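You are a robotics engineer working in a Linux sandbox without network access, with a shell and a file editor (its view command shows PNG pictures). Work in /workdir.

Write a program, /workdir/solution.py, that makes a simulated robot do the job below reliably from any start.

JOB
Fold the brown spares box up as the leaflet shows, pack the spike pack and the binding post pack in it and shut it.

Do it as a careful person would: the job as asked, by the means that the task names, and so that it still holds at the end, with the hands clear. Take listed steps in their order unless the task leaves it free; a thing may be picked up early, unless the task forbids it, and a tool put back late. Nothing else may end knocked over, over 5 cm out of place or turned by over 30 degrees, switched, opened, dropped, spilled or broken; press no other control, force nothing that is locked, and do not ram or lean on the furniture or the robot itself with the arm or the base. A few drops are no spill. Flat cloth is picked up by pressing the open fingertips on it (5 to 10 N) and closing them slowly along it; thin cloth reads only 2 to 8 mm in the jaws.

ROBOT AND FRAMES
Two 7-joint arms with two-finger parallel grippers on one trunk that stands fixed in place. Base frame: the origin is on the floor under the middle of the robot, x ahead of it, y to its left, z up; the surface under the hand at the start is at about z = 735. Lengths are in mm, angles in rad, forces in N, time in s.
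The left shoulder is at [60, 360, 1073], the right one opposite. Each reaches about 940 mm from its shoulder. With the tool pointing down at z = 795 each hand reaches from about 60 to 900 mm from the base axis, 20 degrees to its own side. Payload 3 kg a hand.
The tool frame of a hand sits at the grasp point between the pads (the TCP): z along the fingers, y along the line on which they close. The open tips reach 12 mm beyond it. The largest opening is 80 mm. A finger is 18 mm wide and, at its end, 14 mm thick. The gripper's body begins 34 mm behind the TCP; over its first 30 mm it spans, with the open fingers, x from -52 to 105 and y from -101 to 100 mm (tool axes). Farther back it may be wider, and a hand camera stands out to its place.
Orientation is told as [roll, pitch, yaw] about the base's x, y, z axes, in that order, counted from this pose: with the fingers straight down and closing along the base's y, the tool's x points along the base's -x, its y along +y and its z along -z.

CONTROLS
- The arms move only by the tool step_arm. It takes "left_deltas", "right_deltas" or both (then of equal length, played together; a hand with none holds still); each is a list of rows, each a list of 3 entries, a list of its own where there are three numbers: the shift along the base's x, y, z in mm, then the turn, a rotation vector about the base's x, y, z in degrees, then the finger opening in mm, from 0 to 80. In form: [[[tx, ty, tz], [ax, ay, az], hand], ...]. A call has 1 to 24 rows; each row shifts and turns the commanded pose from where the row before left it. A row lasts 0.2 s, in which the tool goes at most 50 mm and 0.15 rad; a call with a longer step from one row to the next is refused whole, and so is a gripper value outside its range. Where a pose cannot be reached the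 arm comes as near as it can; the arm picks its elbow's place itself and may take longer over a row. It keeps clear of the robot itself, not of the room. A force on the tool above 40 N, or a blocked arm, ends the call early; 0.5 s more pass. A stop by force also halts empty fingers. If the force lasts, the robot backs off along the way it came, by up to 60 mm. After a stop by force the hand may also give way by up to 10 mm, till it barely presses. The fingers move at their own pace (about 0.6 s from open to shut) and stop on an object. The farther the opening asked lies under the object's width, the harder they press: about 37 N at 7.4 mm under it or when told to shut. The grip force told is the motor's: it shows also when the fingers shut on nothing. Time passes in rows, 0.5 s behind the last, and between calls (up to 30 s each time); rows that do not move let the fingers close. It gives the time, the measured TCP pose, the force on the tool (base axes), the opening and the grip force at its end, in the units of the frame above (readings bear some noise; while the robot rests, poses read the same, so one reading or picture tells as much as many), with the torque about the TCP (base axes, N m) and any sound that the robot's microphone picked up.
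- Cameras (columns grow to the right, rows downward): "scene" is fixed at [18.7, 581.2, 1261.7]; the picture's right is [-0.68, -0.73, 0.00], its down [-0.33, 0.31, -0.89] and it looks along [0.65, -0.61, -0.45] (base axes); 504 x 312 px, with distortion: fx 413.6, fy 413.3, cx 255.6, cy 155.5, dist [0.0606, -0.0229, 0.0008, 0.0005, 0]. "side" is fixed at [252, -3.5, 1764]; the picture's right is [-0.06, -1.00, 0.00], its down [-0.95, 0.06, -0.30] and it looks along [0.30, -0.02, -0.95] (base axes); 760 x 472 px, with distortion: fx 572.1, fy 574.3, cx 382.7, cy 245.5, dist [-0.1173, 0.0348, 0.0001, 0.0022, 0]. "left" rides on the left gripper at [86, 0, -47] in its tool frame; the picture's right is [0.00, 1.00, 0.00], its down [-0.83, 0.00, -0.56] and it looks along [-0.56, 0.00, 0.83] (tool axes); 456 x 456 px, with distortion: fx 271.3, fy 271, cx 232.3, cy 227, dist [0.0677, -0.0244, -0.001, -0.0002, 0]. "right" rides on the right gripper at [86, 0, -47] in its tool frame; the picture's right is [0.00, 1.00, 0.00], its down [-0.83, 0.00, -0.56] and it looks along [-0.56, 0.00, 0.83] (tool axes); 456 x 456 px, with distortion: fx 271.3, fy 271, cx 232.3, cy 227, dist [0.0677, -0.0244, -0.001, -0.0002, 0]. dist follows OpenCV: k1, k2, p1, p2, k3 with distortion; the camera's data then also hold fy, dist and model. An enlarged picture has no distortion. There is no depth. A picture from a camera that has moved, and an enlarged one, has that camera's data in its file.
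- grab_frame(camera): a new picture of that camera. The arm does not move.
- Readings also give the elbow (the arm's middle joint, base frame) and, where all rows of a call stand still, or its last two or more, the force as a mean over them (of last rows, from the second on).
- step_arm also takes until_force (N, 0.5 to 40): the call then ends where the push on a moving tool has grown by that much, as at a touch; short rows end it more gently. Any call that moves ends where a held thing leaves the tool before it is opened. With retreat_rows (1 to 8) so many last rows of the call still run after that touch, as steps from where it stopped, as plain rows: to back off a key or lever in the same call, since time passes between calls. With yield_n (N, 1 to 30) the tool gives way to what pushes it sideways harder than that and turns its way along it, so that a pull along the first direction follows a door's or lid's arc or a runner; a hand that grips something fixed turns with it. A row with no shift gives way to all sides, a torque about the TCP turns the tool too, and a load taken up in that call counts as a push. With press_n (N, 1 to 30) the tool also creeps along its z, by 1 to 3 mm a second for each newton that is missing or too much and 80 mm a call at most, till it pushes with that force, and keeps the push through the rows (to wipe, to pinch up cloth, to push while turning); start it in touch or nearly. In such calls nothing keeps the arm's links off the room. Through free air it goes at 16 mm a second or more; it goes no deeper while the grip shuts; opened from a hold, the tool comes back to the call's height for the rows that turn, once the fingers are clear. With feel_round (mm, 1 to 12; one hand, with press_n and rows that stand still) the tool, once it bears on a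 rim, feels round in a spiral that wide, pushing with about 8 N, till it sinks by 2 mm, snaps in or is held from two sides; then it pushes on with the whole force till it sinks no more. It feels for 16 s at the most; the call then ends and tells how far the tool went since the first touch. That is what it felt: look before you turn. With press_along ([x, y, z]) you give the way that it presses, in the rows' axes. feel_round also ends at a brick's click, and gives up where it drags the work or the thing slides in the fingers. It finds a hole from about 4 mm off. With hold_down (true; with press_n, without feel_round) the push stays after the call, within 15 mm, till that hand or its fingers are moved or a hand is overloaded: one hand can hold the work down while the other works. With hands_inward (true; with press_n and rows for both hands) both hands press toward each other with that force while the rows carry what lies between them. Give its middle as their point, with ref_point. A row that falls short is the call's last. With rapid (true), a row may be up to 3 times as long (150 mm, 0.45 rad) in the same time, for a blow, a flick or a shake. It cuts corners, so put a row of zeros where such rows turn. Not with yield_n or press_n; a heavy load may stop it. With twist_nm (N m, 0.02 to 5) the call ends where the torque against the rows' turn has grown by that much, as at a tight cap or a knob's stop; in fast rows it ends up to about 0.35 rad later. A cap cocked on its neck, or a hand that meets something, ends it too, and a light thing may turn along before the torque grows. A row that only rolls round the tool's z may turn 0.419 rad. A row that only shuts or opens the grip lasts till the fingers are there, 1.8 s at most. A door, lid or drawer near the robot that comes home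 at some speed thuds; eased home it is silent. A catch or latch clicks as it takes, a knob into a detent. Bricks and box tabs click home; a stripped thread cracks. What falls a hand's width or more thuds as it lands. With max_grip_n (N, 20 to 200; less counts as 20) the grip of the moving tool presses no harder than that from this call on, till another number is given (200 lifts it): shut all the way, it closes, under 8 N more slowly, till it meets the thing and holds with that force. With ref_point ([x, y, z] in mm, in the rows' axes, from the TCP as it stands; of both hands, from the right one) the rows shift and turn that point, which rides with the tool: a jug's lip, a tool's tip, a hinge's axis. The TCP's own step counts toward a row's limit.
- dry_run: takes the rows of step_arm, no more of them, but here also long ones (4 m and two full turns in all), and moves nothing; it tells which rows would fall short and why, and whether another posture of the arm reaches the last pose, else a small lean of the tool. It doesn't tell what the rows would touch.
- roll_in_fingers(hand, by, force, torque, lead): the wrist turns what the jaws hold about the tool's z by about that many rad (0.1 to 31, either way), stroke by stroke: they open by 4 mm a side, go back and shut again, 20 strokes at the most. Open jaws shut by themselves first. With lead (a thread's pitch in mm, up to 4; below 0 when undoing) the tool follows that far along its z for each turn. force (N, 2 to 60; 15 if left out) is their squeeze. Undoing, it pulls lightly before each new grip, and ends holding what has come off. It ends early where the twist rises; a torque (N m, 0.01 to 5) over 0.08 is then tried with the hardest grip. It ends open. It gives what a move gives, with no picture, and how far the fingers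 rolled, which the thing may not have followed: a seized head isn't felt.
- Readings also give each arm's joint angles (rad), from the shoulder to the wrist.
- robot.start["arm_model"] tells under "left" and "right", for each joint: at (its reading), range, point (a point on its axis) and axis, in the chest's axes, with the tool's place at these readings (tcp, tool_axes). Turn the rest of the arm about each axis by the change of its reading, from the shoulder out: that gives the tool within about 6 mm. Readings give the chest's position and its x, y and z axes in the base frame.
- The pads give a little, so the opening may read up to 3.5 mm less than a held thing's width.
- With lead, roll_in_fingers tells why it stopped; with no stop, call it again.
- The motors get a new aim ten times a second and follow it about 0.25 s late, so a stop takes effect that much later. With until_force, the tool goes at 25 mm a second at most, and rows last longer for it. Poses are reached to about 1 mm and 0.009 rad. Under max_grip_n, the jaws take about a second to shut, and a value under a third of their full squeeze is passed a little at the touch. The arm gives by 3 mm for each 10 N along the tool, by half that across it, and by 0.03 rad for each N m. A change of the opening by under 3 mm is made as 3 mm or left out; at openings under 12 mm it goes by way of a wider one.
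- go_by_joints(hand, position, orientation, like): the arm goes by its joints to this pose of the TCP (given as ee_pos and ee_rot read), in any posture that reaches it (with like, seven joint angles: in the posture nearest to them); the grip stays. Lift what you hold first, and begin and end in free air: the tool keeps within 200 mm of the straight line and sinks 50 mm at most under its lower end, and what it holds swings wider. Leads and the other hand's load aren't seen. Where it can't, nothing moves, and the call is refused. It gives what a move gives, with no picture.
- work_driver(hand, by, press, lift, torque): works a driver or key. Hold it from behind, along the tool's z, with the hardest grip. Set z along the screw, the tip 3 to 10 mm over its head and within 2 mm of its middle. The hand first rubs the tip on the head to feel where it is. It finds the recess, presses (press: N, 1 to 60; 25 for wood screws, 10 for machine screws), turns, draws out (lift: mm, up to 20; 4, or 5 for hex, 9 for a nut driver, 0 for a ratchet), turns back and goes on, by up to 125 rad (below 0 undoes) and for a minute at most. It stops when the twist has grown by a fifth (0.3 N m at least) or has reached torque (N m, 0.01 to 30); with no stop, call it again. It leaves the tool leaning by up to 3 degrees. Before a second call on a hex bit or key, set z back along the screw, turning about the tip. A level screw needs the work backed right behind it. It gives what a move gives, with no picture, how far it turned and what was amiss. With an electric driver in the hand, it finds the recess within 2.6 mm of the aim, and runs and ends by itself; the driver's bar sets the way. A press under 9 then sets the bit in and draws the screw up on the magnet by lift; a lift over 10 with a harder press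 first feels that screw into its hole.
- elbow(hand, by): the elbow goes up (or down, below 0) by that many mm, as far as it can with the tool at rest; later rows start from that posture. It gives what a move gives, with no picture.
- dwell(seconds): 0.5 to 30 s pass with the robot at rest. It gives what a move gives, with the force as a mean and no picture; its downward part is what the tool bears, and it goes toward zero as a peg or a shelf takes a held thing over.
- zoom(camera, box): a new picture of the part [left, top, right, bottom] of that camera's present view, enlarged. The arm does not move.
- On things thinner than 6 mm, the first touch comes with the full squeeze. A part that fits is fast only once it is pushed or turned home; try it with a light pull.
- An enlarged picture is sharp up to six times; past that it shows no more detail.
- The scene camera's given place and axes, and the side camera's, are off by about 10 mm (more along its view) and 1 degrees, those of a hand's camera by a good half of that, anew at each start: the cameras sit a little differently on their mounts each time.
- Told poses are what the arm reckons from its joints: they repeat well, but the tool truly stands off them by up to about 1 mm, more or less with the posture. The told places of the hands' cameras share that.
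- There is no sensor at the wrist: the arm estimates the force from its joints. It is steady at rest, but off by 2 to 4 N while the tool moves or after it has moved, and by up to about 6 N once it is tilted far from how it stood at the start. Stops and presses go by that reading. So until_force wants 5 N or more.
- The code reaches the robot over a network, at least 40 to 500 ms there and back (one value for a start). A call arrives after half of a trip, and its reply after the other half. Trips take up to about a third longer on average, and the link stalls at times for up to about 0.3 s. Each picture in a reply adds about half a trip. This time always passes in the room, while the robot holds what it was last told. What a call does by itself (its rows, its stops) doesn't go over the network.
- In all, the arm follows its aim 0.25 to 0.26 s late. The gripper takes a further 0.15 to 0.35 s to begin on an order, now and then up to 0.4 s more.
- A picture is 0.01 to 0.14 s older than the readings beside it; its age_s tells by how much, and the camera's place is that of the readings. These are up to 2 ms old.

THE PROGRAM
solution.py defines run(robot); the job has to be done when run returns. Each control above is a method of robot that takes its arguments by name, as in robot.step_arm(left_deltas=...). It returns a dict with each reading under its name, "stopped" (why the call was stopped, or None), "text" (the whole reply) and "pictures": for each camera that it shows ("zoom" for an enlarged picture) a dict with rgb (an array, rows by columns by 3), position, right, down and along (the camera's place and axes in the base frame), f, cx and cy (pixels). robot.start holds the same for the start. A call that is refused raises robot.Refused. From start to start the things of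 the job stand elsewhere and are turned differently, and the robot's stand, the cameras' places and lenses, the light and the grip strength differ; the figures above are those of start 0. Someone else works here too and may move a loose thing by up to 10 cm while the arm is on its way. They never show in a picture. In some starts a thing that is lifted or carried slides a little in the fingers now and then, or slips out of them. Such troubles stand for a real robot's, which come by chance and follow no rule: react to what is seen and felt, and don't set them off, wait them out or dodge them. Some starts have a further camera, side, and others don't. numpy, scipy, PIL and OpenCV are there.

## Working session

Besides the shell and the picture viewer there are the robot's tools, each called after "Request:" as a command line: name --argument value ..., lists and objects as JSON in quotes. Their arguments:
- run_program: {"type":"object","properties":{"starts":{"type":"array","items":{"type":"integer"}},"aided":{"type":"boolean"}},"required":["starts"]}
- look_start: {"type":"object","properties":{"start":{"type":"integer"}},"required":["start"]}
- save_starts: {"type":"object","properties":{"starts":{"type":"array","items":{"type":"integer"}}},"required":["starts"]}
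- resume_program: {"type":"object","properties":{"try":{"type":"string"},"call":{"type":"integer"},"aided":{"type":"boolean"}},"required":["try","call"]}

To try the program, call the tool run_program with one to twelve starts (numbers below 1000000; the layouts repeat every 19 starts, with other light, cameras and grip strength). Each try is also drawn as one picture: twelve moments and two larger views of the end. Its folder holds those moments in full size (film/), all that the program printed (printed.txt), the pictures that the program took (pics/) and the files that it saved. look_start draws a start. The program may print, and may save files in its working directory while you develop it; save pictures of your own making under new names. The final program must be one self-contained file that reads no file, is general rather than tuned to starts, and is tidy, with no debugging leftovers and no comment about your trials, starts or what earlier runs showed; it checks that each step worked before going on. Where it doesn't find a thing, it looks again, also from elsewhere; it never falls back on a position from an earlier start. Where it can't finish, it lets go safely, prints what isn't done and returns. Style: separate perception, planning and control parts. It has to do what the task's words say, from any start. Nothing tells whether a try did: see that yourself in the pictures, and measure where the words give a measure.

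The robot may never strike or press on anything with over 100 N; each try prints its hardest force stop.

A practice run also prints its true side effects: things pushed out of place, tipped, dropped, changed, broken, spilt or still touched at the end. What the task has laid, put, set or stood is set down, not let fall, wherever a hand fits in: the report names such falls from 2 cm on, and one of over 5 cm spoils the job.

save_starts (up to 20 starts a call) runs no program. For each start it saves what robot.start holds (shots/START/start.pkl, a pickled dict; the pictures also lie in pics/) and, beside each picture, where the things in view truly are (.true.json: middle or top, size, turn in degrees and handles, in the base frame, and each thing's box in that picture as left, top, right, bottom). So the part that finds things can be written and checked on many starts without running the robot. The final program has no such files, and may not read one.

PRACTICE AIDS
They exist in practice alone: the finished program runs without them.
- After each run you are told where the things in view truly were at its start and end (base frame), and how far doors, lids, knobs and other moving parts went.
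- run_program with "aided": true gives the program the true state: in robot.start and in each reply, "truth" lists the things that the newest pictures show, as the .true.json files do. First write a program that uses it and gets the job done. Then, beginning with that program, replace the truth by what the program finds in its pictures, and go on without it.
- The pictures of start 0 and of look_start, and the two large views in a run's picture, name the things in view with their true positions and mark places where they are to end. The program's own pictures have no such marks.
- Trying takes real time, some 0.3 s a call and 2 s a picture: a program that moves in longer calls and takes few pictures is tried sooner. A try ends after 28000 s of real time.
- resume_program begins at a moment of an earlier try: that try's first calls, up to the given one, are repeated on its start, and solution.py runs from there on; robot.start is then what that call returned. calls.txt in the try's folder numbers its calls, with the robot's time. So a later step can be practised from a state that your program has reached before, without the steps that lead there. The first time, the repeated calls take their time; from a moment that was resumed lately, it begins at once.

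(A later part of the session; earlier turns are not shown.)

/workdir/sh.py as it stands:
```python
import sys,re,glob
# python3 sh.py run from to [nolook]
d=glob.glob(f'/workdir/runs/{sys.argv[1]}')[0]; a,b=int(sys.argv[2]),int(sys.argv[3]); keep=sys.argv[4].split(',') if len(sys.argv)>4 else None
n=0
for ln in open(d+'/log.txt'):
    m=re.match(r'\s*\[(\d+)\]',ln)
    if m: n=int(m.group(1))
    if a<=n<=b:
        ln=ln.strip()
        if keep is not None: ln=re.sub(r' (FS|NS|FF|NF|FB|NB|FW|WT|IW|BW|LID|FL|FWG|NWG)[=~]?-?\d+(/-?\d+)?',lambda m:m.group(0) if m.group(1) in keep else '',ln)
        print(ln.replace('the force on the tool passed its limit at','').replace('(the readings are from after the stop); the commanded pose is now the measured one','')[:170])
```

```bash
cd /workdir && sed -n 1,300p src/e_job.py
```

```text
# ======================================================================== the job

GOOD_FIT = 0.5
TRIES = 6
FRONT = ('front wall', 'wall top', 'inner wall')


def angles(name, low, high, step=4.0):
    return [{name: angle} for angle in np.arange(low, high + 0.1, step)]


class Job:
    """The steps of the job. Each looks before it acts, checks what came of it and tries again if need be."""

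    def __init__(self, robot):
        self.arms = Arms(robot)
        self.cameras = {hand: Camera() for hand in HANDS}
        self.box = BoxEstimate()
        self.bench = None
        self.packs = {}
        self.holding = {}
        self.front_states = FRONT_UNROLLED

    def steps(self):
        return [('find the blank', self.survey),
                ('lay the blank square', self.lay_out),
                ('fold the sides up', self.fold_sides),
                ('fold the ears in', self.fold_ears),
                ('roll the front wall over and lock its tabs', self.lock_front),
                ('crease the flap', self.crease_flap),
                ('crease the wings', self.crease_wings),
                ('raise the back wall', self.raise_back),
                ('pack the two packs', self.pack_all),
                ('shut the lid', self.shut)]

    def repeat(self, what, is_done, action, check):
        """Act and check till it is done. After trouble both hands let go, and the check says how things stand."""
        for _ in range(TRIES):
            if is_done():
                return
            try:
                action()
                check()
            except Trouble as trouble:
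                print(f'{what}: {trouble}')
                self.back_off()
                check()
        if not is_done():
            raise Trouble(f'{what}: no success in {TRIES} tries')

    # ---------------------------------------------------------------- looking

    def view(self, hand):
        return View(self.cameras[hand], self.arms.picture(hand), list(self.arms.solids(hand)))

    def look(self, hands, *choices):
        """Update the box from the cameras of these hands, as they stand; each choice lists angles to pick from."""
        views = [self.view(hand) for hand in hands]
        place, folds = self.box.place, dict(self.box.folds)
        for anywhere in (False, True):
            if anywhere:
                self.box.search(views, place.yaw + np.arange(-40, 41, 4))
                self.box.fit(views, (24, 14, 7))
            for _ in range(2 if choices else 1):
                for options in choices:
                    self.box.choose(views, options)
                fit = self.box.fit(views)
            if fit >= GOOD_FIT:
                return views
            self.box.place, self.box.folds = place, dict(folds)
        raise Trouble('the box is not where and how it was expected')

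    def look_from(self, poses, *choices):
        """Look from these poses over the box; if it is not made out, look again from higher up."""
        for hand in poses:
            self.arms.rise(hand, 110)
        self.arms.fly(self.box.place, poses)
        try:
            views = self.look(list(poses), *choices)
        except Trouble:
            self.back_off()
            for hand in HANDS:
                self.arms.rise(hand, 270)
            self.arms.fly(self.box.place, HIGH_LOOKOUT)
            views = self.look(HANDS, *choices)
        self.note_packs(views)

    def overlook(self, *choices):
        """Look from above with each hand that is free."""
        poses = {**LOOKOUT, 'right': BEHIND_LID} if self.lid_angle() > 10 else LOOKOUT
        self.look_from({hand: poses[hand] for hand in HANDS if hand not in self.holding}, *choices)

    def approach(self, hand, pose):
        """Hover at a pose in the box's frame and look again, till the box is found where it was expected."""
        self.let_go(hand)
        self.arms.rise(hand, 90)
        for _ in range(TRIES):
            place = self.box.place
            self.do(hand, [flight(pose)])
            self.arms.lift_elbow(hand)
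            self.look([hand])
            if math.dist(place[:2], self.box.place[:2]) < 12 and abs(place.yaw - self.box.place.yaw) < 5:
                return
        raise Trouble('the box does not stay in its place')

    # ---------------------------------------------------------------- holding

    def do(self, hand, strokes):
        self.arms.follow(hand, self.box.place, strokes)

    def hold(self, hold):
        """Press the card on the bench with the open fingertips."""
        if self.holding.get(hold.hand) == hold:
            return
        self.approach(hold.hand, hold_pose(hold, 100))
        self.check_place()
        self.do(hold.hand, [flight(hold_pose(hold, 8), step=25)])
        self.holding[hold.hand] = hold
        self.arms.bear_down(hold.hand, self.box.place, hold_pose(hold, 0), hold.force)

    def grip_side(self):
        if self.holding.get('right') == 'side':
            return
        self.approach('right', side_grip_pose(-95, 110, 44))
        self.check_place()
        self.holding['right'] = 'side'
        self.do('right', plan_side_grip())
        if not 1.0 < self.arms.opening('right') < 9:
            raise Trouble('the side is not in the fingers')

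    def grip_front(self):
        if self.holding.get('left') == 'front wall':
            return
        self.approach('left', wall_pinch(110, grip=44))
        self.holding['left'] = 'front wall'
        packed = any(self.floor_at(place) for place in self.packs.values())
        self.do('left', plan_front_grip(32.0 if packed else PINCH_HEIGHT))
        if not 5 < self.arms.opening('left') < 13:
            raise Trouble('the front wall is not in the fingers')

    def hold_wall_top(self, lean):
        if self.holding.get('left') == 'wall top':
            return
        self.approach('left', wall_top_pose(130, 0))
        self.check_place(2 * ROOM_TO_DRIFT)
        self.holding['left'] = 'wall top'
        self.do('left', plan_wall_top_hold(lean))

    def let_go(self, *hands):
        for hand in hands:
            held = self.holding.pop(hand, None)
            if held in PACK_SIZE and self.arms.opening(hand) > 15:
                self.arms.lower(hand, 6)
            if held is not None or self.arms.aim[hand].grip < 30:
                self.arms.open_up(hand)
                self.arms.rise(hand, 90)

    def back_off(self):
        """Both hands let go and rise, a free one first."""
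        for hand in sorted(HANDS, key=self.holding.__contains__):
            for _ in range(2):
                with suppress(Trouble):
                    self.let_go(hand)
                    self.arms.rise(hand, 110)
        if self.lid_angle() > 10:
            self.arms.rise('right', 270)
            self.arms.fly(self.box.place, {'right': BEHIND_LID})

    # ---------------------------------------------------------------- finding and laying out

    def survey(self):
        for points in SURVEY_POINTS:
            self.cameras = {hand: Camera() for hand in HANDS}
            self.arms.fly(BASE, {hand: tool(point, DOWN, 80) for hand, point in zip(HANDS, points)})
            views = [self.view(hand) for hand in HANDS]
            self.box.search(views, range(-90, 91, 4))
            if self.box.fit(views) < 0.25:
                continue
            for poses in CALIBRATION_POSES:
                self.arms.fly(self.box.place, dict(zip(HANDS, poses)))
                views += [self.view(hand) for hand in HANDS]
            for camera in self.cameras.values():
                camera.learn_colours([view for view in views if view.camera is camera], self.box.solids())
            if self.box.fit(views, cameras=list(self.cameras.values())) > 0.72:
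                self.bench = Bench(views, self.box.solids())
                self.note_packs(views)
                return
        raise Trouble('the blank was not found')

    def is_locked(self):
        return self.box.folds['front wall'] > 80

    def work_place(self):
        return work_place(self.box.place, self.bench.edge, LID_REACHES if self.is_locked() else TRAY_REACHES)

    def is_in_place(self, slack=6.0):
        place, goal = self.box.place, self.work_place()
        return abs(place.x - goal.x) < slack and abs(place.y - goal.y) < 2 * slack and abs(place.yaw) < slack / 2

    def check_place(self, slack=ROOM_TO_DRIFT):
        if not self.is_in_place(slack):
            raise Trouble('the box has left its place')

    def pack_to_move(self):
        """A pack, if any, that lies where room is needed or where the hand cannot stand upright, and a place for it."""
        for name in PACK_SIZE:
            if name not in self.packs:
                self.search_pack(name)
        goal = self.work_place()
        needed = room_needed(self.box.place, goal, work_place(goal, self.bench.edge, LID_REACHES))
        for name, place in sorted(self.packs.items(), key=lambda item: -item[1].y):
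            if room_left(pack_rim(name, place), needed) < 6 or stretch('left', place) > REACH:
                others = [self.packs[other] for other in PACK_SIZE if other != name]
                spot = parking_place(name, place, needed, self.bench, others, goal.x + 130)
                if math.dist(spot[:2], place[:2]) > 8 or abs(wrap(spot.yaw - place.yaw, 180)) > 15:
                    return name, spot
        return None

    def lay_out(self, slack=6.0):
        """Move the packs out of the way, and slide the blank square to where both hands reach all of it."""
        for _ in range(2 * TRIES):
            try:
                if errand := self.pack_to_move():
                    name, spot = errand
                    self.put(name, self.pick(name), spot, 38.0)
                elif self.is_in_place(slack):
                    return
                else:
                    self.slide(self.work_place())
            except Trouble as trouble:
                print(f'laying out: {trouble}')
                self.back_off()
            self.overlook()
        self.check_place()

    def slide(self, goal):
        """Drag the blank under the fingertips of both hands; it lags behind them by about a quarter."""
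        self.back_off()
        before = self.box.place
        self.look_from(slide_poses(110))
        place = self.box.place
        if math.dist(before[:2], place[:2]) > 12:
            return

        def pressed(frames):
            return {hand: [self.arms.pushing(hand, frame.carry(pose), -9 * UP) for frame in frames]
                    for hand, pose in slide_poses(CARD).items()}

        self.arms.fly(place, slide_poses(30))
        self.arms.fly(place, slide_poses(10))
        self.arms.move(pressed([place]), 3)
        places = [place.toward(goal, share) for share in np.linspace(0, 1.25, 7)[1:]]
        self.arms.move(pressed(places), 2.2, 2)
        self.box.place = goal
        self.arms.fly(places[-1], slide_poses(60))

    def draw_tray(self, slack=6.0):
        """Draw the tray by its front wall to where the left hand reaches the back wall."""
        for _ in range(TRIES):
            if self.is_in_place(slack):
                return
            self.grip_front()
            self.let_go('right')
            place, goal, aim = self.box.place, self.work_place(), self.arms.aim['left']
            held = Pose(place.from_base(aim.position), place.axes.T @ aim.axes)
            self.arms.move({'left': [goal.carry(held), Pose(), Pose()]}, 6, 1)
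            self.box.place = goal
            self.overlook()

    # ---------------------------------------------------------------- the packs

    def floor_at(self, place):
        inside = gap_to((SIDE_X, BACK_Y, FRONT_Y), self.box.place.from_base(place.origin)[None]) < 0
        return CARD if inside else 0.0

    def see_pack(self, view, name):
        found = find_pack(view, name)
        if found and self.floor_at(found.place):
            found = find_pack(view, name, CARD)
        if found and found.place.x > self.bench.edge and stretch('left', found.place) < REACH + 200:
            return found
        return None

    def note_packs(self, views):
        """A pack that is seen from afar near its known place keeps that place."""
        for name in PACK_SIZE:
            found = [item for view in views if (item := self.see_pack(view, name))]
            if found:
                place = min(found, key=lambda item: item.miss).place
                if name not in self.packs or math.dist(place[:2], self.packs[name][:2]) > 15:
                    self.packs[name] = facing_robot(place)

    def search_pack(self, name):
        self.let_go('left')
        self.arms.rise('left', 200)
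        for x, y in SEARCH_POINTS:
            self.arms.fly(BASE, {'left': tool((x, y, 260), DOWN, 80)})
            self.note_packs([self.view('left')])
            if name in self.packs:
                return
```

```bash
cd /workdir && sed -n 300,560p src/e_job.py
```

```text
                return
        raise Trouble(f'the {name} was not found')

    def close_in(self, name):
        """Bring the left hand down over a pack, looking anew at each height."""
        self.let_go('left')
        heights = [110, 55]
        for _ in range(2 * TRIES):
            if name not in self.packs:
                self.search_pack(name)
            place = self.packs[name]
            self.arms.rise('left', heights[0])
            height = max(heights[0], 75) if self.floor_at(place) else heights[0]
            self.arms.fly(BASE, {'left': pack_pose(place, height, PACK_SIZE[name][1] + 26)})
            found = self.see_pack(self.view('left'), name)
            if found is None:
                del self.packs[name]
            else:
                self.packs[name] = found.place._replace(yaw=place.yaw + wrap(found.place.yaw - place.yaw, 180))
            if found is None or math.dist(found.place[:2], place[:2]) > 12:
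                heights = [110, 55]
            elif not (heights := heights[1:]):
                return self.packs[name]
        raise Trouble(f'the {name} was not seen from close by')

    def pick(self, name):
        """Take a pack across its width; tell the hand's pose in the pack's frame."""
        place = self.close_in(name)
        floor = self.floor_at(place)
        grasp = pack_pose(place, floor + grasp_height(place, PACK_SIZE[name][1] + 26))
        self.arms.follow('left', BASE, [flight(pack_pose(place, floor + 36), step=15), Stroke([grasp], 5, guard=14)])
        self.holding['left'] = name
        self.arms.follow('left', BASE, [gripping(0, rest=5)])
        self.check_grasp(name)
        return Pose(place.from_base(grasp.position) - floor * UP, place.axes.T @ grasp.axes)

    def check_grasp(self, name):
        if abs(self.arms.opening('left') - PACK_SIZE[name][1]) > 7:
            raise Trouble(f'the {name} is not in the fingers')

    def put(self, name, grasp, spot, clearance):
        """Carry the held pack with its underside this high, and set it down."""
        def at(place, height):
            return place.carry(grasp._replace(position=grasp.position + height * UP))

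        floor = self.floor_at(spot)
        for stroke in (flight(at(self.packs[name], clearance), step=15), flight(at(spot, clearance), step=25),
                       flight(at(spot, floor + 18), step=15)):
            self.arms.follow('left', BASE, [stroke])
            self.check_grasp(name)
        with suppress(Touch):
            self.arms.follow('left', BASE, [Stroke([at(spot, floor - 1)], 4, guard=9)])
        self.packs[name] = spot
        del self.holding['left']
        self.arms.follow('left', BASE, [gripping(PACK_SIZE[name][1] + 10, rest=3), flight(at(spot, 100), step=25)])

    def is_packed(self, name):
        return name in self.packs and leaves_room_for_lid(self.box.place.from_base(pack_rim(name, self.packs[name])))

    def stow(self, name):
        self.draw_tray(ROOM_TO_DRIFT)
        self.let_go('left')
        others = [self.box.place.from_base(place.origin) for other, place in self.packs.items()
                  if other != name and self.floor_at(place)]
        spot, place = spot_in_box(others), self.box.place
        self.put(name, self.pick(name), Place(*place.to_base(spot)[:2], place.yaw - 90), 70.0)

    def look_into_box(self, name):
        self.packs.pop(name, None)
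        self.look_from({'left': TRAY_LOOKOUT})

    def pack_all(self):
        for name in PACK_SIZE:
            self.repeat(f'packing the {name}', partial(self.is_packed, name), partial(self.stow, name),
                        partial(self.look_into_box, name))

    # ---------------------------------------------------------------- the tray

    def is_folded(self, name, least):
        return self.box.folds[name] > least

    def bend_and_fold(self, name, crease, top):
        """Start a panel if it lies flat, then fold it over; a second time a little farther."""
        self.approach('right', crease.hover(100))
        if self.box.folds[name] < 8:
            self.do('right', plan_first_bend(crease))
            self.box.expect(name, 0.35 * crease.first_bend, 8)
            self.do('right', [flight(crease.hover())])
            self.look(['right'])
            if self.box.folds[name] < 6:
                return
        if self.box.folds[name] > 0.45 * top:
            top += 6
        self.do('right', plan_fold(crease, self.box.folds[name], top))
        self.box.expect(name, min(0.57 * top, 95), 5)

    def fold_side(self, sx):
        self.lay_out(ROOM_TO_DRIFT)
        self.hold(INNER_WALL_HOLD)
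        self.bend_and_fold(side_name(sx), side_crease(sx), 168)

    def look_at_side(self, sx):
        name, ears = side_name(sx), [ear_name(sx, sy) for sy in (1, -1)]
        self.box.doubt.update(dict.fromkeys([name] + ears, 5))
        self.overlook([{name: a, **dict.fromkeys(ears, -20 if a > 80 else 0)} for a in range(0, 112, 4)],
                      *[angles(ear, -60, 10, 7) for ear in ears])

    def fold_sides(self):
        for sx in (1, -1):
            self.repeat(f'folding the {side_name(sx)}', partial(self.is_folded, side_name(sx), 85),
                        partial(self.fold_side, sx), partial(self.look_at_side, sx))

    def fold_ear(self, sx, sy):
        hand, hold = ('left', EARS_HOLD) if sy > 0 else ('right', INNER_WALL_HOLD)
        self.lay_out(ROOM_TO_DRIFT)
        self.hold(hold)
        self.approach(hand, ear_pose(hand, sx, sy, -18, 32, 64, 110))
        self.do(hand, plan_ear(hand, sx, sy))
        self.box.expect(ear_name(sx, sy), 86, 2)

    def fold_ears(self):
        for sy, sx in itertools.product((-1, 1), (1, -1)):
            name = ear_name(sx, sy)
            self.repeat(f'folding the {name}', partial(self.is_folded, name, 70), partial(self.fold_ear, sx, sy),
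                        partial(self.overlook, [{name: angle} for angle in (86, -40, -20, 0, 20)]))
        self.box.trust(0.5)

    def expect_front(self, folds, doubt):
        for name, angle in zip(FRONT, folds):
            self.box.expect(name, angle, doubt)

    def roll_front(self):
        if not self.is_folded('front wall', 30):
            self.lay_out(ROOM_TO_DRIFT)
        self.grip_side()
        self.approach('left', tool((0, 170, 120), DOWN, 66))
        if not self.is_folded('front wall', 30):
            if sum(self.box.folds[name] for name in FRONT) < 12:
                self.do('left', plan_first_bend(INNER_WALL_CREASE))
            self.do('left', plan_front_wall())
            self.expect_front(FRONT_RAISED, 8)
            self.look(['left'], self.front_options())
        if self.is_folded('front wall', 30):
            self.holding['left'] = 'front wall'
            rolled = self.box.folds['wall top'] + self.box.folds['inner wall'] > 85
            self.do('left', plan_take_over() if rolled else plan_roll_over())
            self.front_states = FRONT_ROLLED
            self.do('left', plan_fold_down())
            self.drive_tabs_home()

    def drive_tabs_home(self):
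        self.do('left', [gripping(0, rest=4)])
        for _ in range(2 * TRIES):
            if self.arms.opening('left') < 12.5:
                break
            self.do('left', plan_tab_nudge(self.arms.opening('left')))
        else:
            raise Trouble('the inner wall did not close up to the front wall')
        self.do('left', plan_tab_push())
        self.arms.open_up('left')
        self.do('left', [flight(wall_pinch(75, grip=None), step=25), flight(seating_pose(WALL_HEIGHT + 8))])
        self.arms.bear_down('left', self.box.place, seating_pose(WALL_HEIGHT), 24)
        self.let_go('left')
        self.expect_front(FRONT_LOCKED, 2)

    def front_options(self):
        return [dict(zip(FRONT, state)) for state in self.front_states]

    def look_at_front(self):
        self.overlook(self.front_options())

    def lock_front(self):
        self.repeat('locking the front wall', self.is_locked, self.roll_front, self.look_at_front)
        self.expect_front(FRONT_LOCKED, 0)
        for sx in (1, -1):
            for name, angle in ((side_name(sx), 90), (ear_name(sx, 1), 90), (ear_name(sx, -1), 87)):
                self.box.expect(name, angle, 0)
        self.let_go('right')

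    # ---------------------------------------------------------------- the lid

    def fold_flap(self):
        self.draw_tray()
        self.grip_front()
        self.bend_and_fold('flap', FLAP_CREASE, 100)

    def look_at_flap(self):
        self.box.doubt['flap'] = 5
        self.look_from({'right': FLAP_CREASE.hover(130)}, angles('flap', 0, 100))

    def crease_flap(self):
        self.repeat('creasing the flap', partial(self.is_folded, 'flap', 46), self.fold_flap, self.look_at_flap)

    def fold_wing(self, sx):
        self.draw_tray(ROOM_TO_DRIFT / 2)
        self.arms.rise('right', 100)
        self.do('right', [flight(WING_LOOKOUT)])
        self.hold(WINGS_HOLD)
        self.bend_and_fold(wing_name(sx), wing_crease(sx), 168)

    def look_at_wing(self, sx):
        self.box.doubt[wing_name(sx)] = 5
        self.look_from({'right': WING_LOOKOUT}, angles(wing_name(sx), 0, 120))

    def crease_wings(self):
        for sx in (-1, 1):
            self.repeat(f'creasing the {wing_name(sx)}', partial(self.is_folded, wing_name(sx), 86),
                        partial(self.fold_wing, sx), partial(self.look_at_wing, sx))
        self.box.trust(0.5)

    def lid_angle(self):
        return self.box.folds['back wall'] + self.box.folds['lid']

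    def expect_lid(self, wall, lid, doubt=5.0):
        self.box.expect('back wall', wall, doubt)
        self.box.expect('lid', lid, doubt)

    def look_at_lid(self):
        self.let_go('left')
        self.look_from({'left': LID_LOOKOUT}, [{'back wall': wall, 'lid': lid} for wall, lid in LID_STATES])

    def lift_lid(self):
        self.draw_tray(1.5 * ROOM_TO_DRIFT)
        self.hold_wall_top(25)
        flat = self.lid_angle() < 18
        self.expect_lid(40, 16)
        self.do('right', (plan_lid_lift(75) if flat else []) + plan_lid_raise() + plan_lid_release())

    def raise_back(self):
        self.repeat('raising the back wall', lambda: self.lid_angle() > 42, self.lift_lid, self.look_at_lid)

    def close_lid(self):
        self.draw_tray(1.5 * ROOM_TO_DRIFT)
        self.hold_wall_top(30)
        self.do('right', plan_lid_raise() + plan_lid_takeover())
        del self.holding['left']
        self.do('left', [flight(wall_top_pose(85, 30)), flight(flap_push(150, 170, 15))])
        self.expect_lid(90, max(38, self.box.folds['lid']), 3)
        self.look(['left'])
        self.do('right', plan_lid_lowering())
        self.expect_lid(89, 68, 3)
        self.look(['left'])
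        for hand, strokes in plan_tucking():
            self.do(hand, strokes)

    def shut(self):
        self.repeat('shutting the lid', lambda: self.lid_angle() > 176, self.close_lid, self.look_at_lid)


def run(robot):
    job = Job(robot)
    steps = job.steps()
    for number, (_, step) in enumerate(steps):
        try:
            step()
        except (Trouble, robot.Refused) as trouble:
            print(f'Stopped: {trouble}. Not done: ' + '; '.join(name for name, _ in steps[number:]))
            break
    else:
        print('The box is folded up, packed and shut.')
    job.back_off()
```

```bash
cd /workdir && cat src/b_see.py
```

```text
# ======================================================================== perception

MAP_CELL = 4.0
MAP_X = np.arange(200.0, 1000.0, MAP_CELL)
MAP_Y = np.arange(-720.0, 620.0, MAP_CELL)


def hand_solids(opening, with_camera):
    """Boxes that cover a hand and its wrist, in the tool frame."""
    half = opening / 2
    solids = [cuboid((-33, 33), (-103, 103), (-115, -33)), cuboid((-54, -24), (-22, 22), (-80, -41)),
              cuboid((-62, 62), (-62, 62), (-330, -115))]
    for sign in (1, -1):
        solids += [cuboid((-12, 12), (sign * (half - 2), sign * (half + 18)), (-8, TIP + 2)),
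                   cuboid((-13, 13), (sign * (half - 2), sign * (half + 30)), (-35, -8))]
    return solids + ([cuboid((30, 108), (-24, 24), (-115, -31))] if with_camera else [])


class Camera:
    """What is learned about a hand camera: the error of its mount, the colour of grey in it and how warm card looks."""

    def __init__(self):
        self.mount = np.zeros(6)
        self.cast = None
        self.card_tone = 0.55

    def learn_cast(self, views):
        """The bench is the least warm of the large plain areas."""
        tones = np.vstack([view.tones[view.clear & (view.rgb[..., 1] > 50)] for view in views])
        plain = tones[np.abs(tones[:, 1]) < 0.3]
        self.cast = np.percentile(plain, 8, axis=0)
        for _ in range(3):
            self.cast = np.median(plain[np.abs(plain[:, 1] - self.cast[1]) < 0.06], axis=0)

    def learn_colours(self, views, box_solids):
        self.learn_cast(views)
        tones = np.concatenate([view.tones[view.clear & view.draw(box_solids), 1] for view in views])
        if len(tones):
            self.card_tone = float(np.clip(np.median(tones) - self.cast[1], 0.4, 0.65))
        for view in views:
            view.classify()


class View:
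    """One picture of a hand camera, freed of distortion and split into colours."""

    def __init__(self, camera, picture, robot_solids):
        self.camera = camera
        self.focal = vec(picture['f'], picture.get('fy', picture['f']))
        self.centre = vec(picture['cx'], picture['cy'])
        self.told_position = np.asarray(picture['position'], float)
        self.told_axes = np.column_stack([picture['right'], picture['down'], picture['along']])
        self.shape = picture['rgb'].shape[:2]
        matrix = vec((self.focal[0], 0, self.centre[0]), (0, self.focal[1], self.centre[1]), (0, 0, 1))
        maps = cv2.initUndistortRectifyMap(matrix, np.asarray(picture.get('dist', np.zeros(5)), float), None,
                                           matrix, self.shape[::-1], cv2.CV_32FC1)
        self.rgb = cv2.remap(picture['rgb'].astype(np.float32), *maps, cv2.INTER_LINEAR)
        logs = np.log(cv2.GaussianBlur(self.rgb, (0, 0), 0.7) + 4)
        self.tones = logs[..., :1] - logs[..., 1:]
        inside = (maps[0] > 1) & (maps[0] < self.shape[1] - 2) & (maps[1] > 1) & (maps[1] < self.shape[0] - 2)
        self.clear = inside & ~self.draw(robot_solids)
        if camera.cast is None:
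            camera.learn_cast([self])
        self.classify()

    def classify(self):
        redness, tone = np.moveaxis(self.tones - self.camera.cast, 2, 0)
        self.warmth = self.rgb[..., 0] - self.rgb[..., 2] * math.exp(self.camera.cast[1])
        self.card = (tone > 0.71 * self.camera.card_tone) & (redness < np.minimum(0.6 * tone + 0.1, 1.0))
        self.bench = (np.abs(tone) < 0.15) & (np.abs(redness) < 0.1) & self.clear
        self.pack = {'binding post pack': (redness > np.clip(0.7 * tone, 0.45, 1.1)) & self.clear,
                     'spike pack': (redness < -0.3) & (tone < 0.3 + redness / 2) & self.clear}

    def pose(self, mount=None):
        mount = self.camera.mount if mount is None else mount
        return (self.told_position + self.told_axes @ mount[:3],
                self.told_axes @ cv2.Rodrigues(np.radians(mount[3:]))[0])

    def local(self, points, mount=None):
        position, axes = self.pose(mount)
        return (points - position) @ axes

    def pixels(self, local):
        return self.centre + self.focal * local[..., :2] / np.maximum(local[..., 2:], 1.0)

    def project(self, points, mount=None):
        return self.pixels(self.local(points, mount))

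    def on_level(self, pixels, z):
        """Where the rays through these pixels meet a level plane."""
        position, axes = self.pose()
        rays = np.column_stack([(pixels - self.centre) / self.focal, np.ones(len(pixels))]) @ axes.T
        return position + rays * ((z - position[2]) / np.minimum(rays[:, 2:], -1e-3))

    def draw(self, solids, near=8.0):
        """The pixels that these convex solids cover."""
        mask = np.zeros(self.shape, np.uint8)
        for solid in solids:
            local = self.local(solid)
            front, behind = local[local[:, 2] > near], local[local[:, 2] <= near]
            if len(front) == 0:
                continue
            cuts = [a + (b - a) * (near - a[2]) / (b[2] - a[2]) for a in front for b in behind]
            pixels = self.pixels(np.vstack([front] + cuts))
            cv2.fillConvexPoly(mask, cv2.convexHull(np.round(pixels * 16).astype(np.int32)), 1, shift=4)
        return mask > 0

    @staticmethod
    def sample(image, pixels):
        pixels = pixels.astype(np.float32)
        return cv2.remap(image.astype(np.float32), pixels[..., 0], pixels[..., 1], cv2.INTER_LINEAR)

    def from_above(self, mask):
        """A mask laid onto the map of the bench; rows go along x."""
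        cells = np.stack(np.meshgrid(MAP_X, MAP_Y, [BENCH_Z], indexing='ij'), axis=-1)[:, :, 0]
        local = self.local(cells)
        return (self.sample(mask, self.pixels(local)) > 0.5) & (local[..., 2] > 20)


Matches = namedtuple('Matches', 'view which normal pixel expected')


def match_outline(view, place, folds, reach):
    """Find the edge of the card near each point of the outline that the model shows in this view."""
    which = np.arange(len(RIM_POINT))
    axes, shifts = rim_frames(place, folds, which)
    points = turned(axes, RIM_POINT) + shifts
    sight = view.pose()[0] - points
    cut, face = turned(axes, RIM_CUT), turned(axes, RIM_FACE)
    local = view.local(points)
    pixel = view.pixels(local)
    tangent = view.project(points + turned(axes, RIM_ALONG)) - pixel
    length = np.linalg.norm(tangent, axis=1) + 1e-9
    normal = np.column_stack([tangent[:, 1], -tangent[:, 0]]) / length[:, None]
    normal *= np.sign(np.sum(normal * (view.project(points + cut + face) - pixel), axis=1))[:, None]
    on_outline = (np.sum(sight * cut, axis=1) > 0) != (np.sum(sight * face, axis=1) > 0)
    keep = on_outline & (local[:, 2] > 30) & (length > 0.25) & np.all((pixel > 4) & (pixel < view.shape[0] - 5), axis=1)
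    which, pixel, normal = which[keep], pixel[keep], normal[keep]
    if len(which) == 0:
        return Matches(view, which, normal, pixel, 0)

    def profile(image, steps):
        return view.sample(image, pixel[:, None] + normal[:, None] * np.asarray(steps, float)[:, None])

    covered = view.draw(panel_solids(place, folds))
    keep = ((profile(covered, (2, 3, 4, 5)).max(axis=1) < 0.5) & (profile(covered, (-3, -2)).min(axis=1) > 0.5)
            & (profile(view.clear, (-4, 0, 4)).min(axis=1) > 0.9))
    steps = np.arange(-reach - 3, reach + 4)
    card, warmth, clear = (profile(image, steps) for image in (view.card, view.warmth, view.clear))
    at = np.arange(3, len(steps) - 3)
    is_edge = ((card[:, at - 2] > 0.5) & (card[:, at - 3] > 0.5) & (card[:, at + 2] < 0.5) & (card[:, at + 3] < 0.5)
               & (clear[:, at + 3] > 0.9))
    drop = np.where(is_edge, warmth[:, at - 1] - warmth[:, at + 1], 0) / (1 + (steps[at] / (1.5 * reach)) ** 2)
    best = at[drop.argmax(axis=1)]
    window = np.take_along_axis(warmth, best[:, None] + np.arange(-3, 4), axis=1)
    inner, outer = window[:, :2].mean(axis=1), window[:, -2:].mean(axis=1)
    share = np.clip((window[:, 2:5] - outer[:, None]) / np.maximum(inner - outer, 1)[:, None], -0.1, 1.1)
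    offset = steps[best] + share.sum(axis=1) - 1.5
    found = keep & (drop.max(axis=1) > 0) & (inner - outer > 6)
    return Matches(view, which[found], normal[found], (pixel + normal * offset[:, None])[found], int(keep.sum()))


class BoxEstimate:
    """The place of the box and the angles of its creases, kept up to date from pictures."""

    def __init__(self):
        self.place = None
        self.folds = dict.fromkeys(CREASES, 0.0)
        self.doubt = dict.fromkeys(CREASES, 0.0)

    def solids(self):
        return list(panel_solids(self.place, self.folds))

    def expect(self, name, angle, doubt=3.0):
        self.folds[name], self.doubt[name] = angle, doubt

    def trust(self, doubt):
        """The creases folded so far have been measured and will stay much as they are."""
        self.doubt = {name: min(old, doubt) for name, old in self.doubt.items()}

    def fit(self, views, reaches=(14, 7, 4, 3), cameras=()):
        """Fit the place, the folded creases and the mounts of these cameras to the outline; tell the share that fits."""
        loose = [name for name in CREASES if self.doubt[name] > 0]
        prior = vec(*self.place, *[self.folds[name] for name in loose], *[0] * 6 * len(cameras))
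        spread = vec(30, 30, 10, *[self.doubt[name] for name in loose], *(6, 6, 8, 0.8, 0.8, 0.8) * len(cameras))
        state = np.concatenate([prior[:3 + len(loose)]] + [camera.mount for camera in cameras])

        def unpack(x):
            mounts = dict(zip(cameras, x[3 + len(loose):].reshape(-1, 6)))
            return Place(*x[:3]), {**self.folds, **dict(zip(loose, x[3:]))}, mounts

        def misses(x):
            place, folds, mounts = unpack(x)
            return np.concatenate([np.sum(m.normal * (m.view.project(rim_points(place, folds, m.which),
                                                                     mounts.get(m.view.camera)) - m.pixel), axis=1)
                                   for m in matches])

        for reach in reaches:
            matches = [match_outline(view, *unpack(state)[:2], reach) for view in views]
            if sum(len(m.which) for m in matches) < 25:
                return 0.0
            for scale in (reach / 2, reach / 4, reach / 6):
                miss = misses(state)
                slopes = np.column_stack([(misses(state + 0.01 * e) - miss) / 0.01 for e in np.eye(len(state))])
                weighted = slopes.T / (1 + (miss / scale) ** 2)
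                state = state - np.linalg.solve(weighted @ slopes + np.diag(spread ** -2.0),
                                                weighted @ miss + (state - prior) / spread ** 2)
            for camera, mount in unpack(state)[2].items():
                camera.mount = mount
        self.place, self.folds, _ = unpack(state)
        return float(np.sum(np.abs(misses(state)) < 1.2) / max(sum(m.expected for m in matches), 60))

    def search(self, views, yaws):
        """Set the place to where the model's outline best covers the card seen anywhere on the bench."""
        card = np.any([view.from_above(view.card & view.clear) for view in views], axis=0)
        other = np.any([view.from_above(~view.card & view.clear) for view in views], axis=0)
        seen = np.where(other, -1, card).astype(np.float32)
        eye = np.mean([view.pose()[0] for view in views], axis=0)
        here = self.place or Place(eye[0], eye[1], 0)
        half, best = 105, -np.inf
        for yaw in yaws:
            shape = np.zeros((2 * half + 1,) * 2, np.uint8)
            for solid in panel_solids(here._replace(yaw=yaw), self.folds):
                shadow = eye + (solid - eye) * (eye[2] - BENCH_Z) / np.maximum(eye[2] - solid[:, 2:], 30)
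                cells = (shadow - here.origin)[:, 1::-1] / MAP_CELL + half
                cv2.fillConvexPoly(shape, cv2.convexHull(np.round(cells).astype(np.int32)), 1)
            pattern = 2.0 * shape - cv2.dilate(shape, np.ones((13, 13), np.uint8))
            score = cv2.filter2D(seen, -1, pattern.astype(np.float32), borderType=cv2.BORDER_CONSTANT)
            if score.max() > best:
                best = score.max()
                i, j = np.unravel_index(score.argmax(), score.shape)
                self.place = Place(MAP_X[i], MAP_Y[j], yaw)

    def mismatch(self, views, folds):
        """How many pixels disagree with the model at these crease angles."""
        solids = list(panel_solids(self.place, {**self.folds, **folds}))
        return sum(np.count_nonzero((view.draw(solids) != view.card) & view.clear) for view in views)

    def choose(self, views, options):
        """Take that set of crease angles which explains the pictures best."""
        self.folds.update(min(options, key=lambda folds: self.mismatch(views, folds)))


Sighting = namedtuple('Sighting', 'place miss')


def find_pack(view, name, floor=0.0):
    """Where a pack lies flat, this high over the bench, and by how many mm its outline misses; None if not seen."""
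    length, width, height = PACK_SIZE[name]
    corners = cuboid((-length / 2, length / 2), (-width / 2, width / 2), (floor, floor + height))
    directions = vec(*[(cos(a), sin(a)) for a in range(0, 360, 10)]).T
    mask = cv2.morphologyEx(view.pack[name].astype(np.uint8), cv2.MORPH_OPEN, np.ones((2, 2), np.uint8), anchor=(0, 0))
    mask &= view.pack[name]
    gap = int(view.focal[0] * 16 / (view.pose()[0][2] - BENCH_Z)) | 1
    count, labels = cv2.connectedComponents(cv2.dilate(mask, np.ones((gap, gap), np.uint8)))
    found = []
    for label in range(1, count):
        pixels = np.argwhere((labels == label) & (mask > 0))[:, ::-1].astype(float)
        if len(pixels) < 80:
            continue
        reach = (pixels @ directions).max(axis=0)
        x, y, _ = view.on_level(pixels.mean(axis=0, keepdims=True), BENCH_Z + floor + height)[0]

        def misses(place):
            return (view.project(Place(*place).to_base(corners)) @ directions).max(axis=0) - reach

        fit = min((least_squares(misses, (x, y, yaw), loss='soft_l1') for yaw in (0, 45, 90, 135)),
                  key=lambda result: result.cost)
        place = Place(*fit.x[:2], wrap(fit.x[2], 180))
        miss = np.mean(np.abs(fit.fun)) * math.dist(view.pose()[0], place.origin) / view.focal[0]
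        covered = view.draw([place.to_base(corners)])
        if miss < 7.5 and np.mean(mask[covered]) > 0.35 and np.mean(view.clear[covered]) > 0.97:
            found.append(Sighting(place, float(miss)))
    return min(found, key=lambda item: item.miss, default=None)


class Bench:
    """The front edge of the bench, and the things on it that are neither the box nor a pack."""

    def __init__(self, views, box_solids):
        bare = np.any([view.from_above(view.bench) for view in views], axis=0)
        seen = np.any([view.from_above(view.clear & ~view.card) for view in views], axis=0)
        middle = np.abs(MAP_Y) < 400
        share = bare[:, middle].sum(axis=1) / np.maximum(seen[:, middle].sum(axis=1), 30)
        span = 12
        rises = [share[i:i + span].mean() - share[max(i - span, 0):i].mean() for i in range(1, len(share) - span)]
        self.edge = float(MAP_X[1 + int(np.argmax(rises))] - MAP_CELL / 2)
        covered = np.zeros_like(bare)
        for view in views:
            known = view.draw(box_solids) | np.any(list(view.pack.values()), axis=0)
            known = cv2.dilate(known.astype(np.uint8), np.ones((21, 21), np.uint8)) > 0
            covered |= view.from_above(view.clear & ~view.bench & ~known)
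        things = covered & ~bare & (MAP_X > self.edge + 20)[:, None]
        things = cv2.morphologyEx(things.astype(np.uint8), cv2.MORPH_OPEN, np.ones((4, 4), np.uint8))
        self.distance = cv2.distanceTransform(1 - things, cv2.DIST_L2, 5) * MAP_CELL

    def room(self, points):
        """How far each of these points is from the nearest thing."""
        cells = np.round((points - (MAP_X[0], MAP_Y[0])) / MAP_CELL).astype(int)
        return self.distance[tuple(np.clip(cells, 0, np.array(self.distance.shape) - 1).T)]
```

```bash
cd /workdir && python3 sh.py 074_start19 275 330 BW,LID,FL,FWG,NWG,FB,NB 2>&1 | cut -c1-170; echo; python3 sh.py 074_start35 0 0 | head -3; grep -n "====" runs/074_start35/log.txt
```

```text
[275] LOOK r at 595 -65 -0.6 err 0.4 -1.0 -0.0 q 0.99 0.99 FL55/55 FWG92/92 NWG94/95
[275] end of step at 595 -65 -0.6 err 0.4 -1.0 -0.0 q  FL55/55 FWG92/92 NWG94/95
==== 7 raise the back wall call 275
[276] 622s L(0,-142,5.7) F1,-1,4 w80 g0 | FB=88 NB=89 FL=55 FWG=92 NWG=95 | box 594 -64 -0.5
[277] 623s L(-0,-141,89.4) F1,0,-0 w80 g0 | FB=88 NB=89 FL=55 FWG=92 NWG=95 | box 594 -64 -0.5
[278] 624s L(0,-141,90.9) F0,0,-0 w80 g0 | FB=88 NB=89 FL=55 FWG=92 NWG=95 | box 594 -64 -0.5
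[279] 626s L(-0,81,130.7) F1,0,0 w40 g0 | FB~88 NB=89 FL=55 FWG=92 NWG=95 | box 594 -64 -0.5
[280] LOOK l at 595 -65 -0.6 err 0.7 -0.5 -0.1 q 0.99 FL55/55 FWG92/92 NWG94/95
[281] 629s L(2,83,63.5) F-1,1,2 w40 g0 | FB=88 NB~89 FL=55 FWG=92 NWG=95 | box 594 -64 -0.5
[282] 630s L(1,83,55.8) F-1,1,9 w40 g1 | FB=88 NB=89 FL=55 FWG=92 NWG~95 | box 594 -64 -0.5
[283] 634s R(2,-318,45.4) F-2,-1,1 w50 g0 | FB=88 NB~89 FL=55 FWG=92 NWG=95 | box 594 -64 -0.5
[284] 636s R(0,-306,19.2) F-1,-0,-1 w50 g0 | FB=88 NB~89 FL=55 FWG=92 NWG=95 | box 594 -64 -0.5
[285] 639s R(-1,-305,18.3) F-2,1,-0 w3 g21 | FB=88 NB~89 FL=74 FWG=92 NWG=95 | box 594 -64 -0.4
[286] 645s R(1,-203,187.0) F-2,-4,0 w3 g21 | FB=88 NB~89 LID=37 FL=52 FWG=92 NWG=95 | box 595 -64 -0.9
[287] 647s R(0,-160,210.2) F-1,-2,-1 w3 g21 | FB=88 NB~89 LID=46 FL=48 FWG=92 NWG=95 | box 595 -65 -0.9
[288] 652s L(0,86,55.6) F0,3,8 w40 g0 R(1,-159,210.1) F-1,-2,-1 w3 g21 | FB=88 NB~89 LID=46 FL=48 FWG=92 NWG=95 | box 595 -65 -0.9
[289] 656s R(0,-259,142.3) F-1,-2,0 w3 g20 | FB=88 NB~89 LID=25 FL=51 FWG=92 NWG=95 | box 594 -65 -0.7
[290] 658s R(-0,-259,142.4) F-1,-3,0 w40 g0 | FB=88 NB~89 LID=22 FL=51 FWG=92 NWG=95 | box 594 -65 -0.7
[291] 659s R(0,-259,202.5) F-2,-1,-1 w40 g0 | FB=88 NB~89 LID=20 FL=51 FWG=92 NWG=95 | box 594 -65 -0.7
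[292] 663s R(44,-314,76.0) F-3,-2,-0 w72 g0 | FB=88 NB~89 LID=20 FL=51 FWG=92 NWG=95 | box 594 -65 -0.7
[293] 669s R(45,-154,188.3) F-2,-2,-0 w72 g0 | FB=88 NB~89 LID=52 FL=51 FWG=92 NWG=95 | box 594 -65 -1.1
[294] 673s R(44,-36,144.0) F-1,-3,4 w72 g0 | FB=151 NB~89 LID=78 FL=51 FWG=108 NWG=109 | box 594 -65 -0.9
[295] 674s R(44,-36,143.9) F-1,-2,4 w72 g0 | FB=151 NB~89 LID=78 FL=51 FWG=108 NWG=110 | box 594 -65 -0.9
[296] 677s L(0,84,55.1) F0,1,6 w40 g0 R(44,-37,143.5) F-2,-2,3 w72 g0 | FB=151 NB~89 LID=78 FL=51 FWG=108 NWG=110 | box 594 -65 -0.9
[297] 682s R(45,-246,135.4) F0,-2,1 w72 g0 | FB=90 NB~89 LID=41 FL=51 FWG=95 NWG=98 | box 594 -65 -0.9
[298] 684s R(2,-368,270.2) F-3,0,-1 w72 g0 | FB=90 NB=89 BW=25 LID~41 FL=51 FWG=95 NWG~98 | box 594 -66 -0.9
[299] 687s L(0,85,55.1) F-1,1,-0 w64 g0 | FB=90 NB=89 BW=24 LID~41 FL=51 FWG~95 NWG=98 | box 594 -65 -0.6
[300] 688s L(0,85,91.0) F0,1,0 w64 g0 | FB=90 NB=89 BW=24 LID~41 FL=51 FWG~95 NWG=98 | box 594 -65 -0.6
[301] 689s L(0,85,110.6) F1,1,1 w64 g0 | FB=90 NB=89 BW=24 LID~41 FL=51 FWG~95 NWG=98 | box 594 -65 -0.6
[302] 691s L(-128,110,151.0) F-1,0,-0 w80 g0 | FB~90 NB=89 BW~24 LID=41 FL=51 FWG=95 NWG=98 | box 593 -65 -0.7
[303] LOOK l at 595 -67 -0.7 err 1.1 -1.3 -0.0 q 0.88 0.89 BW28/24 LID34/41 FL55/51 FWG93/95 NWG94/98
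[303] end of step at 595 -67 -0.7 err 1.1 -1.3 -0.0 q  BW28/24 LID34/41 FL55/51 FWG93/95 NWG94/98
==== 8 pack the two packs call 303
[304] 693s L(-70,288,109.5) F1,-0,0 w74 g0 | FB~90 NB~89 BW~24 LID=41 FL=51 FWG=95 NWG=98 | box 593 -65 -0.7
pack 305 bindi [527. 224. -35.] miss 0.9 ([526.0, 225.0, 746.0], -35.0)
[306] 695s L(-70,287,55.4) F1,0,0 w74 g0 | FB~90 NB~89 BW~24 LID=41 FL=51 FWG=95 NWG=98 | box 593 -65 -0.7
pack 307 bindi [527. 224. -35.] miss 0.8 ([526.0, 225.0, 746.0], -35.0)
[308] 696s L(-70,290,35.9) F1,0,1 w74 g0 | FB~90 NB~89 BW~24 LID=41 FL=51 FWG=95 NWG=98 | box 593 -65 -0.7
[309] 698s L(-70,288,5.7) F1,0,1 w74 g0 | FB~90 NB~89 BW~24 LID=41 FL=51 FWG=95 NWG=98 | box 593 -65 -0.7
[310] 702s L(-70,288,5.8) F1,0,1 w48 g21 | FB~90 NB~89 BW~24 LID=41 FL=51 FWG=95 NWG=98 | box 593 -65 -0.7
[311] 703s L(-70,288,75.8) F0,0,-1 w48 g20 | FB~90 NB~89 BW~24 LID=41 FL=51 FWG=95 NWG=98 | box 593 -65 -0.7
[312] 707s L(33,19,75.7) F1,1,0 w48 g20 | FB=90 NB=89 BW=24 LID=41 FL~51 FWG=95 NWG~98 | box 594 -65 -0.6
[313] 708s L(32,18,26.7) F-1,0,1 w48 g20 | FB=90 NB=89 BW=24 LID=41 FL~51 FWG=95 NWG~98 | box 594 -65 -0.6
[314] 710s L(32,19,9.0) F-0,-1,2 w48 g20 | FB=90 NB=89 BW=24 LID~41 FL=51 FWG=95 NWG~98 | box 594 -65 -0.6
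[315] 712s L(32,19,8.8) F-0,-0,0 w58 g0 | FB=90 NB=89 BW=24 LID~41 FL=51 FWG=95 NWG~98 | box 594 -65 -0.6
[316] 713s L(32,19,106.2) F1,0,0 w58 g0 | FB=90 NB=89 BW=24 LID=41 FL~51 FWG=95 NWG~98 | box 594 -65 -0.6
[317] 714s L(32,19,110.4) F0,-0,0 w58 g0 | FB=90 NB=89 BW=24 LID=41 FL~51 FWG=95 NWG~98 | box 594 -65 -0.6
[318] 716s L(1,39,150.0) F1,0,-0 w80 g0 | FB=90 NB=89 BW=24 LID~41 FL=51 FWG=95 NWG~98 | box 594 -65 -0.6
[319] LOOK l at 594 -66 -0.7 err 0.5 -0.9 -0.1 q 0.93 BW24/24 LID36/41 FL55/51 FWG93/95 NWG94/98
pack 319 bindi [625. -45.  89.] miss 1.7 ([625.0, -45.0, 749.0], 89.0)
[320] 718s L(157,303,110.3) F0,0,1 w70 g0 | FB~90 NB~89 BW~24 LID=41 FL=51 FWG=95 NWG=98 | box 594 -65 -0.6
pack 321 spike [759. 240. -59.] miss 1.1 ([758.0, 241.0, 746.0], -59.0)
[322] 720s L(162,307,54.6) F1,0,0 w70 g0 | FB~90 NB~89 BW~24 LID=41 FL=51 FWG=95 NWG=98 | box 594 -65 -0.6
pack 323 spike [759. 240. -59.] miss 0.8 ([758.0, 241.0, 746.0], -59.0)
[324] 722s L(162,308,36.4) F1,-0,0 w70 g0 | FB~90 NB~89 BW~24 LID=41 FL=51 FWG=95 NWG=98 | box 594 -65 -0.6
[325] 724s L(162,307,6.1) F0,-0,-0 w70 g0 | FB~90 NB~89 BW~24 LID=41 FL=51 FWG=95 NWG=98 | box 594 -65 -0.6
[326] 727s L(162,307,6.3) F0,-0,-0 w44 g21 | FB~90 NB~89 BW~24 LID=41 FL=51 FWG=95 NWG=98 | box 594 -65 -0.6
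[327] 729s L(162,307,75.6) F-0,0,-1 w44 g21 | FB~90 NB~89 BW~24 LID=41 FL=51 FWG=95 NWG=98 | box 594 -65 -0.6
[328] 733s L(-31,-36,75.6) F0,1,-0 w44 g21 | FB=90 NB=89 BW=24 LID=41 FL~51 FWG~95 NWG=98 | box 594 -65 -0.6
[329] 734s L(-32,-36,27.9) F0,-0,-0 w44 g21 | FB=90 NB=89 BW=24 LID=41 FL~51 FWG~95 NWG=98 | box 594 -65 -0.6
[330] 736s L(-30,-35,9.2) F0,1,3 w44 g21 | FB=90 NB=89 BW=24 LID=41 FL~51 FWG~95 NWG=98 | box 594 -65 -0.6

==== 0 find the blank call 0
1:==== 0 find the blank call 0
10:==== 1 lay the blank square call 12
24:==== 2 fold the sides up call 26
72:==== 3 fold the ears in call 72
133:==== 4 roll the front wall over and lock its tabs call 131
199:==== 5 crease the flap call 194
229:==== 6 crease the wings call 222
295:==== 7 raise the back wall call 286
325:==== 8 pack the two packs call 314
363:==== 9 shut the lid call 346
```

```bash
cd /workdir && cat s7.py; python3 s7.py 067 068 070 074 2>&1 | cut -c1-200
```

```text
import sys,re,glob
for d in sorted(sum([glob.glob(f'/workdir/runs/{a}*') for a in sys.argv[1:]],[])):
    try: T=open(d+'/log.txt').read()
    except: continue
    if '==== 7' not in T: continue
    S=T.split('==== 7')[1].split('==== 8')[0].split('\n')
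    def g(l,ks): 
        a=dict((k,v) for k,v in re.findall(r'(\w+)[=~](-?\d+)',l)); return ' '.join(k+a.get(k,'0') for k in ks)
    L=[l for l in S if '| box' in l]
    top=[l for l in L if re.search(r'R\(\S+,2[01]\d\.\d\) .* w[23] ',l)]
    push=[l for l in L if re.search(r'R\(\S+,-[34]\d,14\d\.\d\)',l)]
    print(d.split('/')[-1],g(L[0],['FB','NB']),'| top',g(top[0],['LID','FL','FB']) if top else '','| push',g(push[0],['LID','FB']) if push else '','| end',g(L[-1],['BW','LID','FB','NB']))
067_start1 FB86 NB87 | top LID21 FL53 FB86 | push LID35 FB86 | end BW35 LID15 FB86 NB87
067_start2 FB86 NB86 | top LID28 FL51 FB86 | push LID34 FB86 | end BW35 LID14 FB86 NB86
067_start3 FB85 NB86 | top LID29 FL50 FB85 | push LID35 FB85 | end BW34 LID15 FB85 NB86
067_start5 FB86 NB86 | top LID28 FL50 FB87 | push LID35 FB86 | end BW35 LID14 FB86 NB86
068_start1 FB84 NB87 | top LID20 FL53 FB87 | push LID35 FB87 | end BW35 LID15 FB85 NB87
068_start10 FB87 NB85 | top LID25 FL52 FB87 | push LID35 FB87 | end BW36 LID14 FB88 NB86
068_start7 FB86 NB87 | top LID27 FL50 FB87 | push LID35 FB87 | end BW35 LID14 FB86 NB87
068_start8 FB86 NB86 | top LID24 FL52 FB86 | push LID34 FB86 | end BW35 LID14 FB86 NB86
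068_start9 FB86 NB87 | top LID27 FL51 FB87 | push LID35 FB87 | end BW35 LID15 FB86 NB87
070_start11 FB85 NB85 | top LID47 FL47 FB85 | push LID86 FB146 | end BW21 LID45 FB87 NB88
070_start12 FB86 NB87 | top LID22 FL52 FB86 | push LID35 FB90 | end BW36 LID15 FB86 NB87
070_start13 FB84 NB85 | top LID24 FL52 FB87 | push LID34 FB90 | end BW38 LID14 FB86 NB86
070_start14 FB86 NB85 | top LID32 FL50 FB86 | push LID35 FB90 | end BW35 LID16 FB87 NB86
070_start7 FB85 NB86 | top LID25 FL52 FB85 | push LID35 FB90 | end BW36 LID14 FB86 NB86
074_start11 FB89 NB87 | top LID26 FL51 FB89 | push LID35 FB90 | end BW36 LID15 FB89 NB88
074_start19 FB88 NB89 | top LID46 FL48 FB88 | push LID78 FB151 | end BW24 LID41 FB90 NB89
074_start23 FB88 NB89 | top LID27 FL50 FB88 | push LID36 FB90 | end BW36 LID15 FB89 NB89
074_start35 FB87 NB88 | top LID27 FL51 FB87 | push LID35 FB90 | end BW36 LID15 FB87 NB89
074_start36 FB90 NB89 | top LID29 FL51 FB90 | push LID35 FB90 | end BW36 LID15 FB90 NB89
074_start37 FB89 NB88 | top LID27 FL51 FB89 | push LID35 FB90 | end BW37 LID15 FB90 NB88
```

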